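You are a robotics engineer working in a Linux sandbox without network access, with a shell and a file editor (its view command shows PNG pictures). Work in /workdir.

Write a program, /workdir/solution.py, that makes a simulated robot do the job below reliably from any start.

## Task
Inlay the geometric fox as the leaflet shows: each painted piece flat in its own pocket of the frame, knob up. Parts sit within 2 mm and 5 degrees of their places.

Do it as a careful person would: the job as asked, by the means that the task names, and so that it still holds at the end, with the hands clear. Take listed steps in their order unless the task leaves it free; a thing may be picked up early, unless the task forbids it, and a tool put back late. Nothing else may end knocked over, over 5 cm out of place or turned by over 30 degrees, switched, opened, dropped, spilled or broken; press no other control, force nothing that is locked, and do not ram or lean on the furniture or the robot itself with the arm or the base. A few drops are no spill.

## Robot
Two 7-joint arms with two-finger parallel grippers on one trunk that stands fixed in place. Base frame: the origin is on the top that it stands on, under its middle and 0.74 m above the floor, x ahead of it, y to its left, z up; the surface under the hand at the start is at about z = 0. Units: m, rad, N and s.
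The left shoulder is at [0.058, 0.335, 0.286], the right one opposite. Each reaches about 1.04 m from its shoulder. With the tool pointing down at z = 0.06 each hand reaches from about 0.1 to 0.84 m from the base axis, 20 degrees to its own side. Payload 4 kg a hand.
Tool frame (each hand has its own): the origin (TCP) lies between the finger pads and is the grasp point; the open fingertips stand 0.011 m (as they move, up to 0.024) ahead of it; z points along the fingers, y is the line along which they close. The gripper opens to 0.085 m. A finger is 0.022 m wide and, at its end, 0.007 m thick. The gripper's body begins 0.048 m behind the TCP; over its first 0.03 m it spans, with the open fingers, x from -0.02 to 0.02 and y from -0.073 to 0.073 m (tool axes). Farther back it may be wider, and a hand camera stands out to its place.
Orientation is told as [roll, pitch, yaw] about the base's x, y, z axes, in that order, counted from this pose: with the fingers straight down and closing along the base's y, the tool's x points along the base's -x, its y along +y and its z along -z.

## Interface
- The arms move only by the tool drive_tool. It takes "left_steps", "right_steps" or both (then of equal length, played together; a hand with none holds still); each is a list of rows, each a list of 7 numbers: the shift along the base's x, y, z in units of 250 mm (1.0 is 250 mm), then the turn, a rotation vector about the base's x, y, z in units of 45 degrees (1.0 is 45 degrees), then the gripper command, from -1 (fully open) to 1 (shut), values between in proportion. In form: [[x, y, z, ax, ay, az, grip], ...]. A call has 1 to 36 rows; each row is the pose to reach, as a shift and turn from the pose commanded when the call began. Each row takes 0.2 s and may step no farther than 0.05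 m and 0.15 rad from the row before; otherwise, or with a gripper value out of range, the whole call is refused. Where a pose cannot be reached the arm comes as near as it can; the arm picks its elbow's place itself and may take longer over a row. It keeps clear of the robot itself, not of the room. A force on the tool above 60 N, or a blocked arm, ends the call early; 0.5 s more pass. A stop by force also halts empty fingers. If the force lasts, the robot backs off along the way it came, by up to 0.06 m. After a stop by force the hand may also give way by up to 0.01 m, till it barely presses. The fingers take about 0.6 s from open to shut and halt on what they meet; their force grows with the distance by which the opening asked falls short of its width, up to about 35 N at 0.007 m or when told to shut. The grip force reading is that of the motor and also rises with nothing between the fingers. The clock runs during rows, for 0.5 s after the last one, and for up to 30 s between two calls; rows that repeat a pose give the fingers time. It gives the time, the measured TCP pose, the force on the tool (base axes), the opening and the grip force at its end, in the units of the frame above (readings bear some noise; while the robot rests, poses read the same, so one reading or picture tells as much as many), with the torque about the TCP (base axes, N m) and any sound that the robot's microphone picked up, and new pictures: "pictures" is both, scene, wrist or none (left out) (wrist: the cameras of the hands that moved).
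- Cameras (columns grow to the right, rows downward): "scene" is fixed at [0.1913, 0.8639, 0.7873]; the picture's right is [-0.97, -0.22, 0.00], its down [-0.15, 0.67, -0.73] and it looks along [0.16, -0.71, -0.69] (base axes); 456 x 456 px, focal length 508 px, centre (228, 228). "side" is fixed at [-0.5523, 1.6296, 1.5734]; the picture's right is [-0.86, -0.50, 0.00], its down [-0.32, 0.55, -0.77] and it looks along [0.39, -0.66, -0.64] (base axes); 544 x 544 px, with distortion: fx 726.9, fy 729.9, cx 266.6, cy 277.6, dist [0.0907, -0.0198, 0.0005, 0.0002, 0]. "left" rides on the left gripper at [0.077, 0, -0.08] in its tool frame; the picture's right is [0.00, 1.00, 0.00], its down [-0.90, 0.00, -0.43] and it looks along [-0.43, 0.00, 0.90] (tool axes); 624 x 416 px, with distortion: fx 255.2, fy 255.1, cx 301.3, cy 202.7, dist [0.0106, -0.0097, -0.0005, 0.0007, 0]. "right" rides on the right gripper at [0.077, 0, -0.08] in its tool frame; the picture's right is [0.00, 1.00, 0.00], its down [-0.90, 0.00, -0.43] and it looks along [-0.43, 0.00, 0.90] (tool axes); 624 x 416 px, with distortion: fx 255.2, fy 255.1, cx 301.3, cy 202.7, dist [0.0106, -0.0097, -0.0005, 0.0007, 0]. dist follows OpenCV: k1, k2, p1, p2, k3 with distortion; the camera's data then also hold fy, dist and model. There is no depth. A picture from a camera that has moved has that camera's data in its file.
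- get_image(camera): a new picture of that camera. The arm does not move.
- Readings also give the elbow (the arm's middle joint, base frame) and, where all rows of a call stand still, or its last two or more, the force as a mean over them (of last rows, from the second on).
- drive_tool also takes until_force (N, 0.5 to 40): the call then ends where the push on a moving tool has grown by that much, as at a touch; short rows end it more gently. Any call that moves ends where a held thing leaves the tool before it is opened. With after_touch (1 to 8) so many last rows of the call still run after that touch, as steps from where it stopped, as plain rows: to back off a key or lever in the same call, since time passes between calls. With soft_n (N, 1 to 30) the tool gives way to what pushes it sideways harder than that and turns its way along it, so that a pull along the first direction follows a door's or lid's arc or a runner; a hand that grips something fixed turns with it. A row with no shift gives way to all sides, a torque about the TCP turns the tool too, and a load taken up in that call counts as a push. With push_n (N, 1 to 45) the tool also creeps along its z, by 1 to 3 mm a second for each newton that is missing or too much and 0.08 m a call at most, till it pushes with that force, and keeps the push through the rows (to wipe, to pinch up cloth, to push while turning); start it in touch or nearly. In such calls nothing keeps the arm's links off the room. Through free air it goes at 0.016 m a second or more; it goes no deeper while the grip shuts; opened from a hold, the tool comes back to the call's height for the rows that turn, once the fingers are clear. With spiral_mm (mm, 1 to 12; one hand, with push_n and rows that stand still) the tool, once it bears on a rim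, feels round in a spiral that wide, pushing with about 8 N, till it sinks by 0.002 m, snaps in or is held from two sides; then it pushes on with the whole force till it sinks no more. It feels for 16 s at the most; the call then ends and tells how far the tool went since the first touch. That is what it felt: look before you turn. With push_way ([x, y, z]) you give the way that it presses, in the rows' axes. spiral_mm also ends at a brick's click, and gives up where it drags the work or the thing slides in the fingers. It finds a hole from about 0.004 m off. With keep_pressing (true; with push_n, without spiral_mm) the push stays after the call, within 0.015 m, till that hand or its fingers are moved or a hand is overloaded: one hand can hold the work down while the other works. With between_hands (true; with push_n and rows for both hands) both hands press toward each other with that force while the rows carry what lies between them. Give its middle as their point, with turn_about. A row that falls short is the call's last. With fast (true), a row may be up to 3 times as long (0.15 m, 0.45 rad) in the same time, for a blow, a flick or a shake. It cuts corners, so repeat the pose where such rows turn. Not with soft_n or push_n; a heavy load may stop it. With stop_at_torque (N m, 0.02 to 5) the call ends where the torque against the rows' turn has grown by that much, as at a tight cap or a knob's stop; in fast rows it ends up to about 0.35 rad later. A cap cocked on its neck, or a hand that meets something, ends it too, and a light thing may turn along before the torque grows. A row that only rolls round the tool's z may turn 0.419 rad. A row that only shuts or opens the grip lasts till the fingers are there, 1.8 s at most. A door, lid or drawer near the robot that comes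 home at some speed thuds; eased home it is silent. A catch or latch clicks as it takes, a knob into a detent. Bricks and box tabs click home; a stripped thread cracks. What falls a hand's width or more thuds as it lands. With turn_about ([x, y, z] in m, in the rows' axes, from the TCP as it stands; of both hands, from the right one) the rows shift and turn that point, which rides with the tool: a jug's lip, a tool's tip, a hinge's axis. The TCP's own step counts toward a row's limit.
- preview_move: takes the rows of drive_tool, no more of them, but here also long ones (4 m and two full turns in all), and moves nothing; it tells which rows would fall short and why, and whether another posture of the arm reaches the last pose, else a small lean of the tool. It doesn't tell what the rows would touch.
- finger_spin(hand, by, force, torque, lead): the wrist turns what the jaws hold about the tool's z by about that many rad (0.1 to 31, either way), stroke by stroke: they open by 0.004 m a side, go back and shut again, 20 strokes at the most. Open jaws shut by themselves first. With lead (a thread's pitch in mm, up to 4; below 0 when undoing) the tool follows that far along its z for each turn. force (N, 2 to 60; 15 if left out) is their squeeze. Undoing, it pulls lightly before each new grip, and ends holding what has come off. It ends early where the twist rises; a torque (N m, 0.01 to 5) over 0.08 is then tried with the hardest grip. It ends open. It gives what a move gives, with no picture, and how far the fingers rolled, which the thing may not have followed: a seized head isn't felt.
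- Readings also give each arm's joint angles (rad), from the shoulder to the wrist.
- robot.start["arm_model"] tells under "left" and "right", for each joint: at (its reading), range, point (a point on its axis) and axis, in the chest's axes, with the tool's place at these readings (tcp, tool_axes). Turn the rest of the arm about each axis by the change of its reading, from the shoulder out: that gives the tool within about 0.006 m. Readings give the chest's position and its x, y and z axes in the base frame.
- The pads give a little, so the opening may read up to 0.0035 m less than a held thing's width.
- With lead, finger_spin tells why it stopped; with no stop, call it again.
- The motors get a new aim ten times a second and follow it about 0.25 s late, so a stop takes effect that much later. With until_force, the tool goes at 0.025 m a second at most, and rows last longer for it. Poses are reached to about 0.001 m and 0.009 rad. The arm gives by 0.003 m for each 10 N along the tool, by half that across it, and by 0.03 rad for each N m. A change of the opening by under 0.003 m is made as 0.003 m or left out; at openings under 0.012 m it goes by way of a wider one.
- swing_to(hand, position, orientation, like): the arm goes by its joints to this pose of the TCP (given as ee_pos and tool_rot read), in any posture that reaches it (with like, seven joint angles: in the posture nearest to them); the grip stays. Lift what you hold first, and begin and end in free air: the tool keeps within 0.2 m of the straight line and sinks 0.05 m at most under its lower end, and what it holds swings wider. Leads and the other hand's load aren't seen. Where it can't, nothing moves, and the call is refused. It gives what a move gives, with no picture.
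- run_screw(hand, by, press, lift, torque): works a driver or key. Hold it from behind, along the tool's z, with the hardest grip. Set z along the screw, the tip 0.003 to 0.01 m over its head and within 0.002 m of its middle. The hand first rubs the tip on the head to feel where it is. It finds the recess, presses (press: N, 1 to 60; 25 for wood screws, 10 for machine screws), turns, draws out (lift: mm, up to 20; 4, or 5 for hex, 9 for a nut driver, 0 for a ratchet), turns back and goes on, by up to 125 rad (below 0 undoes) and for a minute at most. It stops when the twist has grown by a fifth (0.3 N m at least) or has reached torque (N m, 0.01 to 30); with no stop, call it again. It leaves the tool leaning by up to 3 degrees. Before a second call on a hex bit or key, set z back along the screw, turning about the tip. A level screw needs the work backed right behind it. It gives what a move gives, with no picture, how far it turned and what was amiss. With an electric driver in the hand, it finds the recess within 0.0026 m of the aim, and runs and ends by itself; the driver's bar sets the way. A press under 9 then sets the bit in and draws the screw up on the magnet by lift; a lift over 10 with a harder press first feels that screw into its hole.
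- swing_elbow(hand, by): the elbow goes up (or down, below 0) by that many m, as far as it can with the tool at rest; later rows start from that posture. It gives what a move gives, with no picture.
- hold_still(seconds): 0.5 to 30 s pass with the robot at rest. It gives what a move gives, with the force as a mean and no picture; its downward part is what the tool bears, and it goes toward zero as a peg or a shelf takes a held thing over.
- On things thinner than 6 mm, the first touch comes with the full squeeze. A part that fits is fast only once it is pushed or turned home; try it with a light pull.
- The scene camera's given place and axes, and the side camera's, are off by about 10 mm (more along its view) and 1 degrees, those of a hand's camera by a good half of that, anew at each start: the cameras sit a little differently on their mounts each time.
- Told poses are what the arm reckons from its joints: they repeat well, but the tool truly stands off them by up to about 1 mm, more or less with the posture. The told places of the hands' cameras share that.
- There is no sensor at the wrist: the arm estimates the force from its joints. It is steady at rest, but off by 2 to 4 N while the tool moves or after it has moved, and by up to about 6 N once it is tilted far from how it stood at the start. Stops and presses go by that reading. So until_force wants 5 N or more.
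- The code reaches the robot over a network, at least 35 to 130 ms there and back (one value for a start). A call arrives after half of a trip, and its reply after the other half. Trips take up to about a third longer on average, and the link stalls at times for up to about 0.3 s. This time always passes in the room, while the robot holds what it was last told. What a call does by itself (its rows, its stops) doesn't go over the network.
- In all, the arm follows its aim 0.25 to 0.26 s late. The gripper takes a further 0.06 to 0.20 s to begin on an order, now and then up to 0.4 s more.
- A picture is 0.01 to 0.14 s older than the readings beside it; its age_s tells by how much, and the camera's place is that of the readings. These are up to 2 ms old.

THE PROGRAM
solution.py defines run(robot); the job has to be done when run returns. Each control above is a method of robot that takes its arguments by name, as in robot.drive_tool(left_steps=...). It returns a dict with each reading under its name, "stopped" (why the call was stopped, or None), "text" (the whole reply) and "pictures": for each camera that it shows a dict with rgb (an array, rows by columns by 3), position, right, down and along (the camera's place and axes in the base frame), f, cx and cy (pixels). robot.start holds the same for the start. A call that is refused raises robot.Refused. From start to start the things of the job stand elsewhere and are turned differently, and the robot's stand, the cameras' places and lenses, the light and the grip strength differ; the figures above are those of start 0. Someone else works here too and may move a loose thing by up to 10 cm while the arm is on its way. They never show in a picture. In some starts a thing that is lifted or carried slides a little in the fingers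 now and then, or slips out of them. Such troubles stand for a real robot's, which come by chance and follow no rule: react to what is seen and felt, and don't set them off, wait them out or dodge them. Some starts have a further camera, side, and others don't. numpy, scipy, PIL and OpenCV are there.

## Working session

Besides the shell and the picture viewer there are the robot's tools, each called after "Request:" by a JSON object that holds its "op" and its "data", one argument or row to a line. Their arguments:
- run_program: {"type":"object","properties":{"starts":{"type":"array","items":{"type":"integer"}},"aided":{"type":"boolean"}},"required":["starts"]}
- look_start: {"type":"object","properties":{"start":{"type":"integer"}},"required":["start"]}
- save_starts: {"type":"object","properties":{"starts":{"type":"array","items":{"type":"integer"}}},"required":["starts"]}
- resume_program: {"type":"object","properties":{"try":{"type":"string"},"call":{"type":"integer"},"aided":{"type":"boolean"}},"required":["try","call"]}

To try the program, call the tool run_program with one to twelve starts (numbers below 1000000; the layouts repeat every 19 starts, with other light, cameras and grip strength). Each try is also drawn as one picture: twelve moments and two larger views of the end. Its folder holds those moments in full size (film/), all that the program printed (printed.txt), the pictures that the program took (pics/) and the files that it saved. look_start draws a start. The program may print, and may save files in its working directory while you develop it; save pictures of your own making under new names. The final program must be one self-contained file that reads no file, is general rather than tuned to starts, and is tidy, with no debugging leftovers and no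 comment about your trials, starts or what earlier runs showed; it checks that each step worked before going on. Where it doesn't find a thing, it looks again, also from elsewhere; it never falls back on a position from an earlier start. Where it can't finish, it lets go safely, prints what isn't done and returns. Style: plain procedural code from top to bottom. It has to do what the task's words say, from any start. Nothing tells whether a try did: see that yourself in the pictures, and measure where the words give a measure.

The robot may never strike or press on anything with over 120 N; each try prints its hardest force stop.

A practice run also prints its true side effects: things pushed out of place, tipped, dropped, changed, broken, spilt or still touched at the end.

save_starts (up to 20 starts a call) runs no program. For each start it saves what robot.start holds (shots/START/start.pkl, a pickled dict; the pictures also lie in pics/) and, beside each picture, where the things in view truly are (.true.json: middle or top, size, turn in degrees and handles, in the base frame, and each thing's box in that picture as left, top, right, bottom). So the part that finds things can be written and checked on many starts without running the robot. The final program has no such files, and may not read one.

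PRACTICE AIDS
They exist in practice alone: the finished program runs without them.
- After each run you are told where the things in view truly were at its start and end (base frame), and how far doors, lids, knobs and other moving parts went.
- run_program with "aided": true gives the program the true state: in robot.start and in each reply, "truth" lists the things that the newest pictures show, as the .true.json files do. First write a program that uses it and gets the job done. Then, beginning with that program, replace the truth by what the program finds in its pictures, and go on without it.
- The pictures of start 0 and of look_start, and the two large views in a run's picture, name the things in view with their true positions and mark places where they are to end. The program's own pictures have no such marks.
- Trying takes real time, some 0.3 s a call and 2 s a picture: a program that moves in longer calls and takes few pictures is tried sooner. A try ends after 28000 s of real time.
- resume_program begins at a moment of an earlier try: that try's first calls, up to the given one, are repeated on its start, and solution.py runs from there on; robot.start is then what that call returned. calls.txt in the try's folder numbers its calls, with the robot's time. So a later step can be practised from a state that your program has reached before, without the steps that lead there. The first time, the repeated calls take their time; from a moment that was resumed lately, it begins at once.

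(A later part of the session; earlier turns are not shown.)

Request:
{"op": "run_program", "data": {
  "starts": [0,9,12,15,14,8],
  "aided": true
}}

```text
start 0: the program ran to its end; ended at 1020 s after 648 calls; force stops 2, the hardest at 67 N; side effects: none; picture: runs/010_start0/film.png
truly, at the start (base frame, m): fox frame middle [0.356, 0.086, 0.018], turned -90.0 degrees; left ear piece middle [0.375, -0.297, 0.02], turned -35.0 degrees; right ear piece middle [0.203, 0.259, 0.02], turned 78.0 degrees; forehead piece middle [0.464, 0.367, 0.02], turned -125.0 degrees; left eye piece middle [0.401, 0.335, 0.02], turned -81.0 degrees; right eye piece middle [0.468, -0.254, 0.02], turned -136.0 degrees; left cheek piece middle [0.261, -0.27, 0.02], turned -18.0 degrees; right cheek piece middle [0.374, 0.485, 0.019], turned 87.0 degrees; chest piece middle [0.102, -0.241, 0.012], turned 88.0 degrees; left shoulder piece middle [0.497, 0.455, 0.02], turned -46.0 degrees; right shoulder piece middle [0.434, -0.068, 0.02], turned 95.0 degrees; left leg piece middle [0.12, -0.079, 0.012], turned 0.0 degrees; right leg piece middle [0.263, 0.421, 0.02], turned -92.0 degrees; tail piece middle [0.287, -0.103, 0.02], turned 51.0 degrees; tail tip piece middle [0.419, 0.247, 0.02], turned 155.0 degrees; inlay drawing board middle [0.356, 0.086, 0.004], turned -90.0 degrees
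truly, at the end (base frame, m): fox frame middle [0.356, 0.086, 0.018], turned -89.0 degrees; left ear piece middle [0.451, 0.151, 0.034], turned -89.0 degrees; right ear piece middle [0.359, 0.128, 0.039], turned -39.0 degrees; forehead piece middle [0.41, 0.104, 0.034], turned -90.0 degrees; left eye piece middle [0.407, 0.137, 0.034], turned -89.0 degrees; right eye piece middle [0.407, 0.071, 0.034], turned -89.0 degrees; left cheek piece middle [0.391, 0.151, 0.043], turned -89.0 degrees; right cheek piece middle [0.391, 0.062, 0.034], turned -89.0 degrees; chest piece middle [0.321, 0.102, 0.041], turned -88.0 degrees; left shoulder piece middle [0.331, 0.145, 0.045], turned -86.0 degrees; right shoulder piece middle [0.34, 0.072, 0.041], turned -88.0 degrees; left leg piece middle [0.275, 0.134, 0.034], turned -90.0 degrees; right leg piece middle [0.276, 0.072, 0.034], turned -90.0 degrees; tail piece middle [0.269, 0.027, 0.034], turned -90.0 degrees; tail tip piece middle [0.334, 0.016, 0.034], turned -90.0 degrees; folded shirt middle [0.103, -0.645, 0.031], turned -89.0 degrees
placed 9

start 9: the program ran to its end; ended at 600 s after 327 calls; force stops 0; side effects: none; picture: runs/010_start9/film.png
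truly, at the start (base frame, m): fox frame middle [0.352, -0.202, 0.018], turned -91.0 degrees; left ear piece middle [0.347, -0.609, 0.017], turned -12.0 degrees; right ear piece middle [0.238, 0.165, 0.02], turned 7.0 degrees; forehead piece middle [0.438, 0.114, 0.02], turned -103.0 degrees; left eye piece middle [0.405, 0.045, 0.02], turned -83.0 degrees; right eye piece middle [0.454, -0.546, 0.02], turned -138.0 degrees; left cheek piece middle [0.427, -0.454, 0.02], turned -96.0 degrees; right cheek piece middle [0.35, 0.199, 0.019], turned -171.0 degrees; chest piece middle [0.211, -0.604, 0.018], turned -84.0 degrees; left shoulder piece middle [0.462, 0.191, 0.02], turned -146.0 degrees; right shoulder piece middle [0.426, -0.352, 0.02], turned -119.0 degrees; left leg piece middle [0.29, -0.408, 0.02], turned -85.0 degrees; right leg piece middle [0.189, 0.063, 0.019], turned 38.0 degrees; tail piece middle [0.145, -0.461, 0.016], turned -74.0 degrees; tail tip piece middle [0.378, -0.039, 0.02], turned 137.0 degrees; fox t-shirt middle [0.383, -0.958, 0.036], its own corners (two of the hem, then the upper outer ends) [[0.304, -0.957, 0.002], [0.376, -0.947, 0.002], [0.431, -1.05, 0.001], [0.328, -0.875, 0.001]], the middle of its top edge [0.466, -0.971, 0.005], 19% lying open
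truly, at the end (base frame, m): fox frame middle [0.352, -0.202, 0.018], turned -91.0 degrees; left ear piece middle [0.45, -0.141, 0.034], turned -91.0 degrees; right ear piece middle [0.448, -0.232, 0.034], turned -91.0 degrees; forehead piece middle [0.408, -0.186, 0.034], turned -91.0 degrees; left eye piece middle [0.405, -0.153, 0.034], turned -91.0 degrees; right eye piece middle [0.403, -0.219, 0.034], turned -92.0 degrees; left cheek piece middle [0.388, -0.142, 0.034], turned -91.0 degrees; right cheek piece middle [0.386, -0.227, 0.034], turned -91.0 degrees; chest piece middle [0.318, -0.184, 0.034], turned -92.0 degrees; left shoulder piece middle [0.335, -0.153, 0.034], turned -91.0 degrees; right shoulder piece middle [0.334, -0.216, 0.034], turned -91.0 degrees; left leg piece middle [0.273, -0.152, 0.034], turned -92.0 degrees; right leg piece middle [0.272, -0.214, 0.034], turned -91.0 degrees; tail piece middle [0.263, -0.259, 0.034], turned -91.0 degrees; tail tip piece middle [0.328, -0.272, 0.034], turned -92.0 degrees; folded shirt middle [0.103, -0.945, 0.031], turned -89.0 degrees
placed 14

start 12: the program ran to its end; ended at 603 s after 325 calls; force stops 0; side effects: none; picture: runs/010_start12/film.png
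truly, at the start (base frame, m): fox frame middle [0.303, 0.05, 0.018], turned -90.0 degrees; left ear piece middle [-0.049, -0.225, 0.012], turned -144.0 degrees; right ear piece middle [0.254, 0.197, 0.02], turned -102.0 degrees; forehead piece middle [0.414, 0.33, 0.02], turned -125.0 degrees; left eye piece middle [0.351, 0.299, 0.02], turned -82.0 degrees; right eye piece middle [0.396, -0.336, 0.02], turned -57.0 degrees; left cheek piece middle [0.384, -0.2, 0.02], turned -95.0 degrees; right cheek piece middle [0.304, 0.435, 0.02], turned 11.0 degrees; chest piece middle [0.179, -0.36, 0.017], turned 127.0 degrees; left shoulder piece middle [0.402, 0.438, 0.02], turned 76.0 degrees; right shoulder piece middle [0.38, -0.098, 0.02], turned -118.0 degrees; left leg piece middle [0.135, -0.14, 0.019], turned -124.0 degrees; right leg piece middle [0.219, 0.294, 0.02], turned 131.0 degrees; tail piece middle [0.26, -0.165, 0.02], turned -90.0 degrees; tail tip piece middle [0.343, 0.222, 0.02], turned -110.0 degrees; leaflet middle [0.583, 0.05, 0.133], turned -90.0 degrees
truly, at the end (base frame, m): fox frame middle [0.303, 0.05, 0.018], turned -90.0 degrees; left ear piece middle [0.4, 0.113, 0.034], turned -90.0 degrees; right ear piece middle [0.4, 0.023, 0.034], turned -90.0 degrees; forehead piece middle [0.358, 0.068, 0.034], turned -90.0 degrees; left eye piece middle [0.354, 0.101, 0.034], turned -90.0 degrees; right eye piece middle [0.354, 0.035, 0.034], turned -90.0 degrees; left cheek piece middle [0.339, 0.111, 0.034], turned -90.0 degrees; right cheek piece middle [0.338, 0.026, 0.034], turned -90.0 degrees; chest piece middle [0.268, 0.068, 0.034], turned -90.0 degrees; left shoulder piece middle [0.286, 0.1, 0.034], turned -90.0 degrees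; right shoulder piece middle [0.285, 0.037, 0.034], turned -90.0 degrees; left leg piece middle [0.223, 0.098, 0.034], turned -90.0 degrees; right leg piece middle [0.223, 0.037, 0.034], turned -90.0 degrees; tail piece middle [0.216, -0.009, 0.034], turned -90.0 degrees; tail tip piece middle [0.28, -0.02, 0.034], turned -90.0 degrees; folded shirt middle [0.053, -0.695, 0.031], turned -89.0 degrees
placed 14

start 15: the program ran to its end; ended at 600 s after 325 calls; force stops 0; side effects: none; picture: runs/010_start15/film.png
truly, at the start (base frame, m): fox frame middle [0.303, -0.05, 0.018], turned -90.0 degrees; left ear piece middle [0.295, -0.435, 0.02], turned 78.0 degrees; right ear piece middle [0.174, 0.125, 0.02], turned -72.0 degrees; forehead piece middle [0.414, 0.23, 0.02], turned -126.0 degrees; left eye piece middle [0.351, 0.198, 0.02], turned -82.0 degrees; right eye piece middle [0.415, -0.44, 0.02], turned -111.0 degrees; left cheek piece middle [0.383, -0.3, 0.02], turned -95.0 degrees; right cheek piece middle [0.257, 0.322, 0.02], turned -27.0 degrees; chest piece middle [-0.004, -0.252, 0.012], turned -92.0 degrees; left shoulder piece middle [0.471, 0.351, 0.018], turned 174.0 degrees; right shoulder piece middle [0.38, -0.198, 0.02], turned -118.0 degrees; left leg piece middle [0.055, -0.16, 0.012], turned 51.0 degrees; right leg piece middle [0.235, 0.23, 0.02], turned -108.0 degrees; tail piece middle [0.171, -0.393, 0.02], turned 89.0 degrees; tail tip piece middle [0.437, 0.113, 0.02], turned -154.0 degrees; leaflet middle [0.582, -0.065, 0.133], turned -91.0 degrees
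truly, at the end (base frame, m): fox frame middle [0.303, -0.05, 0.018], turned -90.0 degrees; left ear piece middle [0.399, 0.013, 0.034], turned -90.0 degrees; right ear piece middle [0.4, -0.077, 0.034], turned -90.0 degrees; forehead piece middle [0.359, -0.032, 0.034], turned -90.0 degrees; left eye piece middle [0.354, 0.001, 0.034], turned -90.0 degrees; right eye piece middle [0.354, -0.065, 0.034], turned -90.0 degrees; left cheek piece middle [0.337, 0.01, 0.034], turned -90.0 degrees; right cheek piece middle [0.338, -0.075, 0.034], turned -90.0 degrees; chest piece middle [0.268, -0.032, 0.034], turned -90.0 degrees; left shoulder piece middle [0.286, -0.001, 0.034], turned -90.0 degrees; right shoulder piece middle [0.286, -0.063, 0.034], turned -90.0 degrees; left leg piece middle [0.224, -0.001, 0.034], turned -90.0 degrees; right leg piece middle [0.223, -0.063, 0.034], turned -90.0 degrees; tail piece middle [0.216, -0.108, 0.034], turned -90.0 degrees; tail tip piece middle [0.281, -0.119, 0.034], turned -90.0 degrees; folded shirt middle [0.053, -0.795, 0.031], turned -89.0 degrees
placed 14

start 14: the program ran to its end; ended at 602 s after 340 calls; force stops 0; side effects: none; picture: runs/010_start14/film.png
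truly, at the start (base frame, m): fox frame middle [0.303, 0.05, 0.018], turned -90.0 degrees; left ear piece middle [0.276, -0.362, 0.016], turned -45.0 degrees; right ear piece middle [0.21, 0.22, 0.02], turned 40.0 degrees; forehead piece middle [0.439, 0.308, 0.02], turned -12.0 degrees; left eye piece middle [0.351, 0.298, 0.02], turned -82.0 degrees; right eye piece middle [0.412, -0.291, 0.02], turned -136.0 degrees; left cheek piece middle [0.383, -0.2, 0.02], turned -95.0 degrees; right cheek piece middle [0.269, 0.419, 0.02], turned 177.0 degrees; chest piece middle [-0.012, -0.154, 0.012], turned 83.0 degrees; left shoulder piece middle [0.431, 0.408, 0.02], turned 164.0 degrees; right shoulder piece middle [0.38, -0.098, 0.02], turned -118.0 degrees; left leg piece middle [0.173, -0.122, 0.02], turned -115.0 degrees; right leg piece middle [0.172, 0.357, 0.02], turned 39.0 degrees; tail piece middle [0.275, -0.235, 0.02], turned -39.0 degrees; tail tip piece middle [0.417, 0.219, 0.02], turned -71.0 degrees; leaflet middle [0.585, 0.037, 0.133], turned -90.0 degrees
truly, at the end (base frame, m): fox frame middle [0.303, 0.05, 0.018], turned -90.0 degrees; left ear piece middle [0.399, 0.112, 0.038], turned -89.0 degrees; right ear piece middle [0.399, 0.023, 0.034], turned -90.0 degrees; forehead piece middle [0.359, 0.069, 0.034], turned -90.0 degrees; left eye piece middle [0.354, 0.101, 0.034], turned -90.0 degrees; right eye piece middle [0.354, 0.035, 0.034], turned -90.0 degrees; left cheek piece middle [0.338, 0.11, 0.034], turned -90.0 degrees; right cheek piece middle [0.337, 0.026, 0.034], turned -90.0 degrees; chest piece middle [0.268, 0.067, 0.034], turned -90.0 degrees; left shoulder piece middle [0.286, 0.099, 0.034], turned -90.0 degrees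; right shoulder piece middle [0.285, 0.037, 0.034], turned -90.0 degrees; left leg piece middle [0.223, 0.098, 0.034], turned -90.0 degrees; right leg piece middle [0.224, 0.037, 0.034], turned -90.0 degrees; tail piece middle [0.216, -0.009, 0.034], turned -90.0 degrees; tail tip piece middle [0.281, -0.02, 0.034], turned -90.0 degrees; folded shirt middle [0.053, -0.695, 0.031], turned -89.0 degrees
placed 14

start 8: the program ran to its end; ended at 598 s after 324 calls; force stops 0; side effects: none; picture: runs/010_start8/film.png
truly, at the start (base frame, m): fox frame middle [0.3, -0.037, 0.018], turned -89.0 degrees; left ear piece middle [0.33, -0.396, 0.02], turned -100.0 degrees; right ear piece middle [0.242, 0.204, 0.02], turned -4.0 degrees; forehead piece middle [0.408, 0.243, 0.02], turned -125.0 degrees; left eye piece middle [0.345, 0.211, 0.02], turned -81.0 degrees; right eye piece middle [0.414, -0.377, 0.02], turned -136.0 degrees; left cheek piece middle [0.384, -0.286, 0.02], turned -94.0 degrees; right cheek piece middle [0.281, 0.318, 0.02], turned -58.0 degrees; chest piece middle [0.184, -0.412, 0.02], turned -173.0 degrees; left shoulder piece middle [0.388, 0.316, 0.02], turned -30.0 degrees; right shoulder piece middle [0.376, -0.2, 0.02], turned 113.0 degrees; left leg piece middle [0.181, -0.236, 0.02], turned -38.0 degrees; right leg piece middle [0.118, 0.183, 0.017], turned -20.0 degrees; tail piece middle [0.214, -0.516, 0.012], turned -92.0 degrees; tail tip piece middle [0.381, 0.121, 0.02], turned -35.0 degrees; leaflet middle [0.583, -0.05, 0.133], turned -90.0 degrees
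truly, at the end (base frame, m): fox frame middle [0.3, -0.037, 0.018], turned -89.0 degrees; left ear piece middle [0.397, 0.027, 0.034], turned -90.0 degrees; right ear piece middle [0.397, -0.063, 0.034], turned -90.0 degrees; forehead piece middle [0.356, -0.019, 0.034], turned -89.0 degrees; left eye piece middle [0.351, 0.014, 0.034], turned -89.0 degrees; right eye piece middle [0.351, -0.052, 0.034], turned -90.0 degrees; left cheek piece middle [0.335, 0.023, 0.034], turned -89.0 degrees; right cheek piece middle [0.335, -0.062, 0.034], turned -89.0 degrees; chest piece middle [0.265, -0.02, 0.034], turned -89.0 degrees; left shoulder piece middle [0.283, 0.011, 0.034], turned -90.0 degrees; right shoulder piece middle [0.283, -0.051, 0.034], turned -89.0 degrees; left leg piece middle [0.22, 0.01, 0.034], turned -89.0 degrees; right leg piece middle [0.221, -0.051, 0.034], turned -89.0 degrees; tail piece middle [0.214, -0.097, 0.034], turned -90.0 degrees; tail tip piece middle [0.278, -0.108, 0.034], turned -89.0 degrees; folded shirt middle [0.053, -0.795, 0.031], turned -89.0 degrees
placed 14
```

```bash
cd /workdir; ls; ls dev runs | head -80; wc -l dev/p*.py; cat dev/build.sh; cat dev/tail.py
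```

```text
dev
pics
runs
shots
solution.py
start0
v
dev:
__pycache__
build.sh
cam.py
fitframe.py
fitpieces.py
hard.py
hl.py
kin.py
knobs.py
layouts.py
lib.py
p1_model.py
p2_vision.py
p3_arms.py
p4_motion.py
p5_job.py
res.py
summ.py
t1.py
t2.py
t3.py
tail.py

runs:
002_start9
003_start3
004_start1
004_start9
005_start13
005_start5
006_start13
007_start13
008_start13
009_start10
009_start13
010_start0
010_start12
010_start14
010_start15
010_start8
010_start9
  176 dev/p1_model.py
  358 dev/p2_vision.py
  167 dev/p3_arms.py
  131 dev/p4_motion.py
  282 dev/p5_job.py
 1114 total
cd /workdir
if [ "$1" = final ]; then cat dev/p[0-9]_*.py | grep -v '#D$' | sed 's/ as refusal:/:/' > solution.py
else cat dev/p[0-9]_*.py dev/tail.py > solution.py; fi
python3 -c "import ast;ast.parse(open('/workdir/solution.py').read())"


import pickle
np.set_printoptions(precision=2, suppress=True, linewidth=170)
KEPT = [0]


def log(*items):
    with open("log.txt", "a") as file:
        print(" ".join(map(str, items)).replace("np.float64", "").replace("array", ""), file=file)


def keep(job, hand, reply):
    picture = reply['pictures'][hand]
    KEPT[0] += 1
    log(f"  [pic {KEPT[0]} {hand} t={job['now']['clock']:.0f}]")
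    pickle.dump({"truth": reply.get("truth"), "hand": hand, "picture": picture, "now": {k: v for k, v in job["now"].items() if k != "pictures"},
                 "job": {k: v for k, v in job.items() if k not in ("robot", "now")}}, open(f"k{KEPT[0]:03d}.pkl", "wb"))
```

```bash
cd /workdir; cat dev/p1_model.py dev/p2_vision.py
```

```text
"""Inlay the geometric fox in the order of its leaflet.

The hand cameras are calibrated on the frame. Each piece is then recognised by its outline and
paint, taken by its knob, measured in the hand, lined up with its pocket in one picture, lowered
by touch and checked. Poses are 4 x 4 matrices in the base frame, in m.
"""
from itertools import islice

import cv2
import numpy as np
from scipy.spatial.transform import Rotation

# The fox as drawn on the frame, in mm: x to its right, y towards its ears. A capital letter is a
# point where ribs meet, the small letter is its mirror image.
MM = 0.001
CORNERS = {"N": (0, 6), "B": (20, 92), "T": (66, 64), "E": (68, 130), "C": (76, 22),
           "K": (44, 15.26), "S": (24, -28), "D": (0, -78), "H": (62, -54), "F": (40, -130),
           "M": (0, -130), "U": (112, -46), "V": (100, -108), "W": (96, 14)}
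CORNERS.update({key.lower(): (-x, y) for key, (x, y) in CORNERS.items()})
OUTLINE = "MFVUWHKCTEBbetckhf"
PLATE = np.array([(-90, -146), (126, -146), (126, 146), (-90, 146)]) * MM
MIDDLE = np.array([18, 0, 0]) * MM

# Each piece: its corners counter-clockwise, its knob, and its paint as log(R/G), log(B/G).
PIECES = {
    "left ear": ("tbe", (-49.8, 93.8), (0.41, -0.47)),
    "right ear": ("BTE", (49.8, 93.8), (0.42, -0.51)),
    "left eye": ("Nbt", (-33.0, 61.1), (0.48, -0.72)),
    "right eye": ("NTB", (33.0, 61.1), (0.59, -0.87)),
    "forehead": ("NBb", (0.0, 72.0), (0.31, -1.05)),
    "left cheek": ("Ntc", (-56.5, 34.3), (0.07, -0.15)),
    "right cheek": ("NCT", (56.5, 34.3), (0.07, -0.15)),
    "left shoulder": ("Nkhs", (-31.0, -6.0), (0.90, -0.47)),
    "right shoulder": ("NSHK", (31.0, -6.0), (0.56, -0.50)),
    "chest": ("NsDS", (0.0, -30.0), (0.30, -0.14)),
    "left leg": ("shfMD", (-26.0, -84.0), (0.40, -0.80)),
    "right leg": ("SDMFH", (26.0, -84.0), (0.44, -0.81)),
    "tail tip": ("HUW", (91.3, -32.5), (0.05, -0.09)),
    "tail": ("HFVU", (78.0, -89.0), (0.58, -0.56)),
}
# The eye pieces have one shape: the black eye, and the plain spot that mirrors it, from the knob.
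EYE_MARKS = {"left eye": ((2.2, -15.9), (13.1, -9.5)), "right eye": ((-2.2, -15.9), (-13.1, -9.5))}
STEPS = [("left ear", "right ear"), ("left eye", "right eye", "forehead"),
         ("left cheek", "right cheek"), ("left shoulder", "right shoulder", "chest"),
         ("left leg", "right leg"), ("tail tip", "tail")]

POCKET_INSET, PIECE_INSET, OUTLINE_WIDTH = 1.55 * MM, 2.15 * MM, 2.2 * MM
POCKET_DEPTH, THICKNESS, SIDE_SEEN = 5 * MM, 8 * MM, 6.8 * MM
KNOB_RADIUS, KNOB_HEIGHT = 5.7 * MM, 15.8 * MM
BOARD_TOP, FRAME_TOP = 8 * MM, 27 * MM
LEVELS = np.array([0, BOARD_TOP, FRAME_TOP - POCKET_DEPTH, FRAME_TOP, FRAME_TOP - POCKET_DEPTH + THICKNESS])
BOARD_HALF = np.array([0.395, 0.16])

HANDS = ("left", "right")
FULL_OPENING = 0.085
TOOL_DOWN = np.diag([-1.0, 1.0, -1.0])
CAMERA_IN_TOOL = np.array([[0, -0.9026, -0.4305, 0.077], [1, 0, 0, 0],
                           [0, -0.4305, 0.9026, -0.08], [0, 0, 0, 1]])
UP = np.array([0.0, 0.0, 1.0])
inv = np.linalg.inv
norm = np.linalg.norm


# ---------------------------------------------------------------- geometry

def turn(vector):
    return cv2.Rodrigues(np.asarray(vector, float))[0]


def pose(position=(0, 0, 0), axes=np.eye(3)):
    result = np.eye(4)
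    result[:3, :3], result[:3, 3] = axes, position
    return result


def apply(frame, points):
    return points @ frame[:3, :3].T + frame[:3, 3]


def nudge(frame, change):
    """Shift a pose by change[:3] and turn it about its own origin by change[3:6]."""
    return pose(frame[:3, 3] + change[:3], turn(change[3:6]) @ frame[:3, :3])


def gap(start, end):
    """The change that nudges one pose into another."""
    spin = Rotation.from_matrix(end[:3, :3] @ start[:3, :3].T).as_rotvec()
    return np.r_[end[:3, 3] - start[:3, 3], spin]


def raised(frame, height):
    return pose(UP * height) @ frame


def yaw_of(frame):
    return np.arctan2(frame[1, 0], frame[0, 0])


def tilt_of(frame):
    return np.arccos(min(1.0, abs(frame[2, 2])))


def levelled(piece, height):
    return pose([piece[0, 3], piece[1, 3], height], turn(UP * yaw_of(piece)))


def at_height(points, height):
    return np.concatenate([points, np.full(points.shape[:-1] + (1,), height)], -1)


def polygon(letters, inset):
    """The fox's polygon with these corners, with every side moved inwards."""
    points = np.array([CORNERS[letter] for letter in letters]) * MM
    sides = np.roll(points, -1, 0) - points
    inward = sides[:, ::-1] * [-1, 1] / norm(sides, axis=1)[:, None]
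    before = np.roll(inward, 1, 0)
    return points + inset * (inward + before) / (1 + (inward * before).sum(1))[:, None]


def along_sides(corners, margin, spacing):
    """Points along a polygon's sides, clear of its corners, and the sides' directions there."""
    points, directions = [], []
    for start, end in zip(corners, np.roll(corners, -1, 0)):
        length = norm(end - start)
        count = max(2, int((length - 2 * margin) / spacing) + 1)
        for distance in np.linspace(margin, length - margin, count):
            points.append(start + (end - start) * distance / length)
            directions.append((end - start) / length)
    return at_height(np.array(points), 0), at_height(np.array(directions), 0)


def shape_of(name, inset=0.0):
    """A piece's top face in its own frame, whose origin is the foot of the knob."""
    return polygon(PIECES[name][0], PIECE_INSET + inset) - np.array(PIECES[name][1]) * MM


def seat_of(name):
    """A piece's pose in the frame's coordinates when it lies in its pocket."""
    return pose(np.r_[np.array(PIECES[name][1]) * MM, THICKNESS - POCKET_DEPTH])


def beside_frame(frame, points):
    """How far points lie outside the frame's plate, seen from above; below 0 inside."""
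    return (abs(apply(inv(frame), points) - MIDDLE)[..., :2] - PLATE[2] + MIDDLE[:2]).max(-1)


def fingertip_reach(opening):
    return 0.0245 - 0.0135 * (opening / FULL_OPENING) ** 2.2


def robust_fit(residuals, start, expected, spread, scale):
    """A Gauss-Newton step on residuals in pixels that shuns outliers and respects a prior."""
    now = residuals(start)
    slopes = np.stack([residuals(start + step) - now for step in np.eye(len(start)) * 1e-5], 1) * 1e5
    step = np.zeros(len(start))
    for _ in range(6):
        weighted = slopes.T / (1 + ((now + slopes @ step) / scale) ** 2)
        step = -np.linalg.solve(weighted @ slopes + np.diag(spread ** -2.0),
                                weighted @ now + (start - expected) / spread ** 2)
    return start + step


ROUND = np.array([(np.cos(a), np.sin(a)) for a in np.arange(12) * np.pi / 6])
KNOB_RIM = at_height(ROUND * KNOB_RADIUS, KNOB_HEIGHT)
KNOB_BODY = np.r_[KNOB_RIM, KNOB_RIM * [1, 1, 0]]
PIECE_EDGES = {name: along_sides(shape_of(name), 5 * MM, 3.5 * MM) for name in PIECES}
POCKET_EDGES = {name: along_sides(polygon(PIECES[name][0], POCKET_INSET), 7 * MM, 5 * MM)
                for name in PIECES}
RIM_EDGES = [along_sides(polygon(OUTLINE, -OUTLINE_WIDTH)[::-1], 7 * MM, 4 * MM),
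             along_sides(PLATE, 10 * MM, 12 * MM)]


def body_of(name):
    return np.r_[at_height(shape_of(name), 0), at_height(shape_of(name), -THICKNESS)]


# ---------------------------------------------------------------- pictures

def project(view, points):
    local = (points - view["pose"][:3, 3]) @ view["pose"][:3, :3]
    depth = np.maximum(local[..., 2], 0.005)
    x, y = np.clip(local[..., 0] / depth, -2, 2), np.clip(local[..., 1] / depth, -2, 2)
    k1, k2, p1, p2 = view["dist"][:4]
    r2 = x * x + y * y
    radial = 1 + k1 * r2 + k2 * r2 * r2
    bent = np.stack([x * radial + 2 * p1 * x * y + p2 * (r2 + 2 * x * x),
                     y * radial + 2 * p2 * x * y + p1 * (r2 + 2 * y * y)], -1)
    return bent * view["focal"] + view["centre"]


def sample(image, pixels):
    grid = pixels.reshape(len(pixels), -1, 2).astype(np.float32)
    values = cv2.remap(image, grid, None, cv2.INTER_LINEAR)
    return values.reshape(pixels.shape[:-1] + image.shape[2:])


def blot(view, mask, points, margin):
    """Clear the part of a mask that a convex body covers."""
    hull = cv2.convexHull(np.round(project(view, points)).astype(np.int32))
    cv2.fillConvexPoly(mask, hull, 0)
    cv2.polylines(mask, [hull], True, 0, 2 * margin)


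def gripper_parts(opening):
    """Convex bodies in the tool frame that cover the gripper as its camera sees it."""
    half, tip = opening / 2, fingertip_reach(opening)
    profiles = [(0.0110, [(half, tip), (half + 0.007, tip), (half + 0.007, tip - 0.045), (half, tip - 0.045)]),
                (0.0075, [(half, tip - 0.002), (half + 0.012, tip - 0.004), (half + 0.017, tip - 0.035),
                          (half, tip - 0.045)]),
                (0.0140, [(half + 0.002, tip - 0.04), (half + 0.02, tip - 0.04), (half + 0.036, tip - 0.042),
                          (0.075, -0.065), (0.01, -0.065)]),
                (0.0200, [(half, tip - 0.052), (half + 0.014, tip - 0.052), (0.025, -0.065),
                          (0.005, -0.065)]),
                (0.0240, [(0.0, -0.047), (0.03, -0.047), (0.04, -0.075), (0.0, -0.075)])]
    return [np.array([(x, side * y, z) for y, z in profile for x in (-width, width)])
            for width, profile in profiles for side in (-1, 1)]


def make_view(picture, opening, camera):
    """A hand camera's picture, white-balanced, with its pose and the part free of the gripper."""
    told = pose(picture["position"], Rotation.from_matrix(
        np.array([picture["right"], picture["down"], picture["along"]]).T).as_matrix())
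    image = cv2.GaussianBlur(picture["rgb"].astype(np.float32), (0, 0), 0.6)
    view = {"image": image / np.float32(camera["white"]), "told": told,
            "pose": told @ camera["mount"], "tool": told @ inv(CAMERA_IN_TOOL),
            "focal": np.array([picture["f"], picture.get("fy", picture["f"])]),
            "centre": np.array([picture["cx"], picture["cy"]]) - 0.5,
            "dist": picture.get("dist", np.zeros(5)), "setting": "loose",
            "free": np.zeros(image.shape[:2], np.float32)}
    view["free"][6:-6, 6:-6] = 1
    for part in gripper_parts(opening):
        blot(view, view["free"], apply(view["tool"], part), 3 if camera["calibrated"] else 22)
    return view


def from_above(view, plane, half_size, cell):
    """The picture redrawn on a plane: its colours, where they are valid, and the cells' places."""
    steps = np.arange(-round(half_size / cell), round(half_size / cell) + 1) * cell
    places = apply(plane, at_height(np.stack(np.meshgrid(steps, steps), -1), 0))
    pixels = project(view, places)
    return sample(view["image"], pixels), sample(view["free"], pixels) > 0.99, places


def edge_axes(view, frame, points, directions):
    """Where edge points fall in a picture, with unit vectors along the edge and to its left."""
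    pixels = project(view, apply(frame, points))
    along = project(view, apply(frame, points + directions * MM)) - pixels
    along /= np.maximum(norm(along, axis=1), 1e-9)[:, None]
    return pixels, along, along[:, ::-1] * [1, -1]


def slopes_across(view, pixels, along, across, reach):
    """The colour slope across edges, every quarter pixel within reach."""
    shifts = np.arange(-reach - 0.5, reach + 0.51, 0.25)
    grid = (pixels[:, None, None] + shifts[None, :, None, None] * across[:, None, None]
            + np.arange(-2, 3)[None, None, :, None] * along[:, None, None])
    profile = sample(view["image"], grid).mean(2)
    return profile[:, 4:] - profile[:, :-4]


def peaks(strength):
    """Each row's peak: its offset from the middle in pixels, and its height (0 at a row's end)."""
    shifts = (np.arange(strength.shape[1]) - strength.shape[1] // 2) * 0.25
    best, height = strength.argmax(1), strength.max(1)
    crest = np.clip(strength - 0.7 * height[:, None], 0, None) * (abs(shifts - shifts[best, None]) < 1.4)
    inside = (best > 0) & (best < len(shifts) - 1)
    return crest @ shifts / np.maximum(crest.sum(1), 1e-9), height * inside


def misfit(view, frame, edges):
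    """The distance in pixels from each model point to the edge found for it."""
    return ((project(view, apply(frame, edges["points"])) - edges["pixels"]) * edges["across"]).sum(1)


def support(view, frame, edges, bias=0.0):
    """The share of the model's visible edges that the picture bears out."""
    close = np.exp(-((misfit(view, frame, edges) + bias) / 1.2) ** 2)
    return (close * np.minimum(1, edges["strength"] / 0.04)).sum() / max(edges["visible"], 15)


# ---------------------------------------------------------------- seeing the frame

def frame_edges(view, frame, empty, reach):
    """Find the dark-to-light edges of the frame's plate, of its outline and of its empty pockets."""
    eye = apply(inv(frame), view["pose"][:3, 3])
    parts = list(RIM_EDGES)
    for name in empty:
        points, directions = POCKET_EDGES[name]
        wall_seen = np.cross(directions, eye - points)[:, 2] > 0
        parts.append((points - UP * POCKET_DEPTH * wall_seen[:, None], directions))
    points, directions = (np.concatenate(part) for part in zip(*parts))
    pixels, along, across = edge_axes(view, frame, points, directions)
    shift, strength = peaks(slopes_across(view, pixels, along, across, reach) @ [0.4, 0.45, 0.15])
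    visible = sample(view["free"], pixels) > 0.99
    keep = visible & (strength > 0.03)
    return {"points": points[keep], "pixels": (pixels + across * shift[:, None])[keep],
            "across": across[keep], "strength": strength[keep], "visible": visible.sum()}


def fit_frame(view, frame, empty, reaches=(6, 4, 2.5, 2), slack=1.0):
    """Refine the frame's pose in one picture; gives the pose and its support."""
    level = pose([frame[0, 3], frame[1, 3], FRAME_TOP], turn(UP * yaw_of(frame)))
    spread = np.array([0.02, 0.02, 0.001 * slack, 0.003 * slack, 0.003 * slack, 0.1])
    change = gap(level, frame)
    for reach in reaches:
        edges = frame_edges(view, nudge(level, change), empty, reach)
        if len(edges["points"]) < 25:
            return frame, 0.0
        change = robust_fit(lambda x: misfit(view, nudge(level, x), edges), change, 0, spread, reach / 4)
    return nudge(level, change), support(view, nudge(level, change), edges)


def search_frame(view, empty):
    """Look for the pattern of black ribs anywhere in a picture; gives the pose and its support."""
    cell, half = 3 * MM, 56
    below = pose([view["pose"][0, 3], view["pose"][1, 3], FRAME_TOP])
    colours, valid, places = from_above(view, below, 0.54, cell)
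    grey = np.log(colours.mean(2) + 0.05)
    lines = np.clip(cv2.morphologyEx(grey, cv2.MORPH_BLACKHAT, np.ones((5, 5), np.uint8)), 0, 0.8)
    lines = cv2.GaussianBlur(lines * cv2.erode(np.uint8(valid), np.ones((5, 5), np.uint8)), (0, 0), 1)
    found = []
    for yaw in np.radians(np.arange(0, 360, 3)):
        pattern = np.zeros((2 * half + 1, 2 * half + 1), np.float32)
        for letters, _, _ in PIECES.values():
            cells = polygon(letters, 0) @ turn(UP * yaw)[:2, :2].T / cell + half
            cv2.polylines(pattern, [np.round(cells * 16).astype(np.int32)], True, 1, 1, cv2.LINE_8, 4)
        pattern = cv2.GaussianBlur(pattern, (0, 0), 0.8) - cv2.GaussianBlur(pattern, (0, 0), 4)
        _, score, _, (column, row) = cv2.minMaxLoc(cv2.matchTemplate(lines, pattern, cv2.TM_CCORR))
        found.append((score, pose(places[row + half, column + half], turn(UP * yaw))))
    found.sort(key=lambda item: -item[0])
    fits = [fit_frame(view, frame, empty, (7, 6, 4, 3, 2.5, 2), 10) for _, frame in found[:3]]
    return max(fits, key=lambda fit: fit[1])


def fit_mount(views, frames, empty):
    """Find how the camera truly sits on the hand from views of the frame, each already fitted."""
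    edges = [frame_edges(view, frame, empty, 2) for view, frame in zip(views, frames)]
    level = pose([frames[-1][0, 3], frames[-1][1, 3], FRAME_TOP], turn(UP * yaw_of(frames[-1])))

    def residuals(x):
        return np.concatenate([misfit(dict(view, pose=view["told"] @ nudge(np.eye(4), x[:6])),
                                      nudge(level, x[6:]), found) for view, found in zip(views, edges)])

    spread = np.array([0.01] * 3 + [0.02] * 3 + [0.05, 0.05, 0.00005, 0.0003, 0.0003, 0.1])
    change = np.zeros(12)
    for scale in (20, 5, 1, 0.5):
        change = robust_fit(residuals, change, 0, spread, scale)
    return nudge(np.eye(4), change[:6]), nudge(level, change[6:]), np.median(abs(residuals(change)))


def plate_white(view, frame):
    """The colour of the frame's white margin in a picture."""
    pixels = project(view, apply(frame, along_sides(PLATE * 0.95, 0, 10 * MM)[0]))
    return np.median(sample(view["image"], pixels)[sample(view["free"], pixels) > 0.99], 0)


# ---------------------------------------------------------------- seeing a piece

def piece_edges(view, name, piece, reach):
    """Find a piece's edges: its top face, the foot of the sides in sight, and the knob's rim."""
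    free = view["free"].copy()
    blot(view, free, apply(piece, KNOB_BODY), 2)
    points, directions = PIECE_EDGES[name]
    feet = points - UP * (THICKNESS - POCKET_DEPTH if view["setting"] == "seated" else SIDE_SEEN)
    pixels, along, across = edge_axes(view, piece, points, directions)
    side = np.maximum(0, ((pixels - project(view, apply(piece, feet))) * across).sum(1))
    foot_pixels = pixels - across * side[:, None]
    top, foot = (slopes_across(view, line, along, across, reach) for line in (pixels, foot_pixels))
    if view["setting"] == "seated":
        shift, strength = peaks((top + foot) @ [0.4, 0.2, 0.1])
    elif view["setting"] == "held":
        shift, strength = peaks(norm(foot, axis=2))
    else:
        top, foot = norm(top, axis=2), norm(foot, axis=2)
        shift, strength = peaks(np.where((side > 3.5)[:, None] & (reach <= 2), top, (top + foot) / 2))
    visible = (sample(free, pixels) > 0.99) & (sample(free, foot_pixels) > 0.99)
    keep = visible & (strength > 0.012)

    rim_pixels, rim_along, rim_across = edge_axes(view, piece, KNOB_RIM, np.cross(UP, KNOB_RIM) / KNOB_RADIUS)
    rim_shift, rim_strength = peaks(norm(slopes_across(view, rim_pixels, rim_along / 2, rim_across,
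                                                       min(reach, 4)), axis=2))
    rim_visible = sample(view["free"], rim_pixels) > 0.99
    rim_keep = rim_visible & (rim_strength > 0.012)
    return {"points": np.r_[points[keep], KNOB_RIM[rim_keep]],
            "pixels": np.r_[(pixels + across * shift[:, None])[keep],
                            (rim_pixels + rim_across * rim_shift[:, None])[rim_keep]],
            "across": np.r_[across[keep], rim_across[rim_keep]],
            "strength": np.r_[strength[keep], rim_strength[rim_keep]],
            "visible": visible.sum() + rim_visible.sum()}


def fit_piece(views, name, piece, expected, spread, reaches):
    """Refine a piece's pose in these views; gives the pose and its support in each of them.

    The seventh unknown takes up blur that makes the whole outline look wider or narrower.
    """
    change, spread = np.r_[gap(expected, piece), 0], np.r_[spread, 0.3]
    for reach in reaches:
        edges = [piece_edges(view, name, nudge(expected, change), reach) for view in views]
        if sum(len(found["points"]) for found in edges) < 10:
            return piece, [0.0] * len(views)
        change = robust_fit(lambda x: np.concatenate([misfit(view, nudge(expected, x), found) + x[6]
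                                                      for view, found in zip(views, edges)]),
                            change, 0, spread, reach / 3.5)
    piece = nudge(expected, change)
    bias = np.clip(change[6], -0.4, 0.4)
    return piece, [support(view, piece, found, bias) for view, found in zip(views, edges)]


def paint_penalty(view, name, piece):
    """How badly the colours on a piece's face disagree with its paint; 0 where they agree."""
    free = view["free"].copy()
    blot(view, free, apply(piece, KNOB_BODY), 1)
    pixels = project(view, apply(piece, along_sides(shape_of(name, 3 * MM), 2 * MM, 3 * MM)[0]))
    colours = sample(view["image"], pixels)[sample(free, pixels) > 0.99] + 0.005
    if len(colours) < 6:
        return 1.0
    paint = np.array(PIECES[name][2])
    off = norm(np.log(colours[:, ::2] / colours[:, 1:2]) - paint, axis=1) / (0.12 + 0.25 * norm(paint))
    penalty = 0.3 * np.clip(off - 1, 0, 1.5).mean()
    if name in EYE_MARKS:
        pixels = project(view, apply(piece, at_height(np.array(EYE_MARKS[name]) * MM, 0)))
        mark, plain = sample(view["image"], pixels)[:, 0] / np.median(colours[:, 0])
        penalty += 0.3 * np.clip(mark - plain + 0.3, 0, 1)
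    return penalty


def outline_penalty(view, name, piece):
    """A penalty for the part of an outline that is out of sight, or alike in colour on both sides."""
    points, directions = PIECE_EDGES[name]
    inward = np.cross(UP, directions) * 3 * MM
    inner, outer = (project(view, apply(piece, points + shift)) for shift in (inward, -2 * inward))
    seen = sample(view["free"], inner) > 0.99
    alike = norm(np.log((sample(view["image"], inner) + 0.02) / (sample(view["image"], outer) + 0.02)), axis=1) < 0.15
    return max(0, 0.85 - seen.mean()) + 0.5 * (seen & alike).mean()


def match_outlines(view, plane, names, span):
    """The best places and turns of these outlines on a plane, with the knob near its origin."""
    cell = 1.5 * MM
    reach = round(span / cell)
    colours, valid, places = from_above(view, plane, 0.066 + span, cell)
    slope = (cv2.Sobel(colours, -1, 1, 0) + 1j * cv2.Sobel(colours, -1, 0, 1)) / 8
    field = (slope ** 2).sum(2)
    field = field / (abs(field) + 0.035 ** 2) * valid
    field = cv2.GaussianBlur(field.real, (0, 0), 0.9) + 1j * cv2.GaussianBlur(field.imag, (0, 0), 0.9)
    windows = np.lib.stride_tricks.sliding_window_view(field, (2 * reach + 1, 2 * reach + 1))
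    first = len(field) // 2 - reach
    yaws = np.radians(np.arange(0, 360, 5))
    turns = np.exp(1j * yaws)[:, None]
    found = []
    for name in names:
        points, directions = (part[::2, :2] @ [1, 1j] for part in PIECE_EDGES[name])
        cells = np.round(points * turns / cell) + first * (1 + 1j)
        scores = np.einsum("ypij,yp->yij", windows[cells.imag.astype(int), cells.real.astype(int)],
                           np.complex64(-np.conj(directions * turns) ** 2)).real / len(points)
        for _ in range(3):
            index, row, column = np.unravel_index(scores.argmax(), scores.shape)
            piece = pose(places[first + row, first + column], plane[:3, :3] @ turn(UP * yaws[index]))
            found.append((scores.max() - 0.7 * paint_penalty(view, name, piece), name, piece))
            scores[np.arange(index - 5, index + 6) % len(yaws)] = -1
    return [item[1:] for item in sorted(found, key=lambda item: -item[0])]


def reaches_for(view, piece):
    """How far, in pixels, the rounds of a fit look for edges."""
    scale = view["focal"][0] * MM / norm(view["pose"][:3, 3] - piece[:3, 3])
    return [max(2, round(scale * mm)) for mm in (4.5, 3.5, 2.5, 1.5, 1)]


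def judge(views, name, piece):
    """Fit a guess at a loose piece on each level near it, lying flat and leaning; gives the best."""
    eye, guesses = views[0]["pose"][:3, 3], []
    tops = LEVELS[abs(LEVELS + THICKNESS - piece[2, 3]) < 0.012] + THICKNESS
    trials = [(top, True) for top in tops] + [(top + 3 * MM, False) for top in tops] + [(piece[2, 3], False)]
    for top, flat in trials:
        start = pose(eye + (piece[:3, 3] - eye) * (top - eye[2]) / (piece[2, 3] - eye[2]), piece[:3, :3])
        level = levelled(start, top)
        spread = [0.01, 0.01, 0.0001, 0.002, 0.002, 0.2] if flat else [0.01, 0.01, 0.004, 0.2, 0.2, 0.2]
        fitted, shares = fit_piece(views, name, level if flat else start, level, spread, reaches_for(views[-1], start))
        hovering = abs(apply(fitted, body_of(name))[:, 2].min() - LEVELS).min()
        score = (np.mean(shares) - paint_penalty(views[0], name, fitted) - outline_penalty(views[0], name, fitted)
                 - (0 if flat else 0.06 + 25 * max(0, hovering - 1.5 * MM)))
        guesses.append({"name": name, "pose": fitted, "score": score, "flat": flat})
    return max(guesses, key=lambda guess: guess["score"])


def recognise(view, point, names, span=0.018, count=5):
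    """The guesses, best first, at which piece has its knob near this point and how it lies."""
    guesses = [judge([view], name, piece) for name, piece in match_outlines(view, pose(point), names, span)[:count]]
    return sorted(guesses, key=lambda guess: -guess["score"])


def detect_pieces(view, allowed, names):
    """Recognise the pieces behind the warm-coloured patches that lie where allowed(places) holds."""
    cell = 1.5 * MM
    eye = view["pose"][:3, 3]
    below = pose([eye[0], eye[1], BOARD_TOP + THICKNESS - 3 * MM])
    colours, valid, places = from_above(view, below, 1.1 * eye[2], cell)
    valid &= norm(places - below[:3, 3], axis=2) < 1.1 * eye[2]
    colours = cv2.GaussianBlur(colours, (0, 0), 0.8) + 0.02
    warm = np.uint8(valid & allowed(places) & (np.log(colours[..., 0] / colours[..., 2]) > 0.27))
    _, labels, sizes, _ = cv2.connectedComponentsWithStats(warm)
    warm[sizes[labels, cv2.CC_STAT_AREA] * cell ** 2 > 0.012] = 0
    warm = cv2.morphologyEx(warm, cv2.MORPH_CLOSE, np.ones((5, 5), np.uint8))
    pixels = project(view, places)
    found = []
    for _ in range(30):
        _, depth, _, (column, row) = cv2.minMaxLoc(cv2.distanceTransform(warm, cv2.DIST_L2, 5))
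        if depth * cell < 4 * MM:
            break
        guess = recognise(view, places[row, column], names)[0]
        cv2.circle(warm, (column, row), round(depth) + 6, 0, -1)
        if guess["score"] > 0.4:
            found.append(guess)
            rest = np.ones_like(view["free"])
            blot(view, rest, apply(guess["pose"], np.r_[body_of(guess["name"]), KNOB_RIM]), 3)
            warm[sample(rest, pixels) < 0.5] = 0
    return found


def fit_held(view, name, expected):
    """Fit a held piece, which may have slid down and turned on its knob; gives pose and support."""
    view = dict(view, setting="held")
    spread = [0.0005, 0.0005, 0.003, 0.015, 0.015, 0.2]
    fits = []
    for drop in (0, 3 * MM, 6 * MM):
        for spin in np.arange(-3, 4) * 0.08:
            start = nudge(expected, np.r_[-UP * drop, UP * spin])
            piece, (share,) = fit_piece([view], name, start, expected, spread, (4, 2.5, 2))
            fits.append((share - 0.03 * norm(gap(expected, piece) / spread), piece, share))
    return max(fits, key=lambda fit: fit[0])[1:]
```

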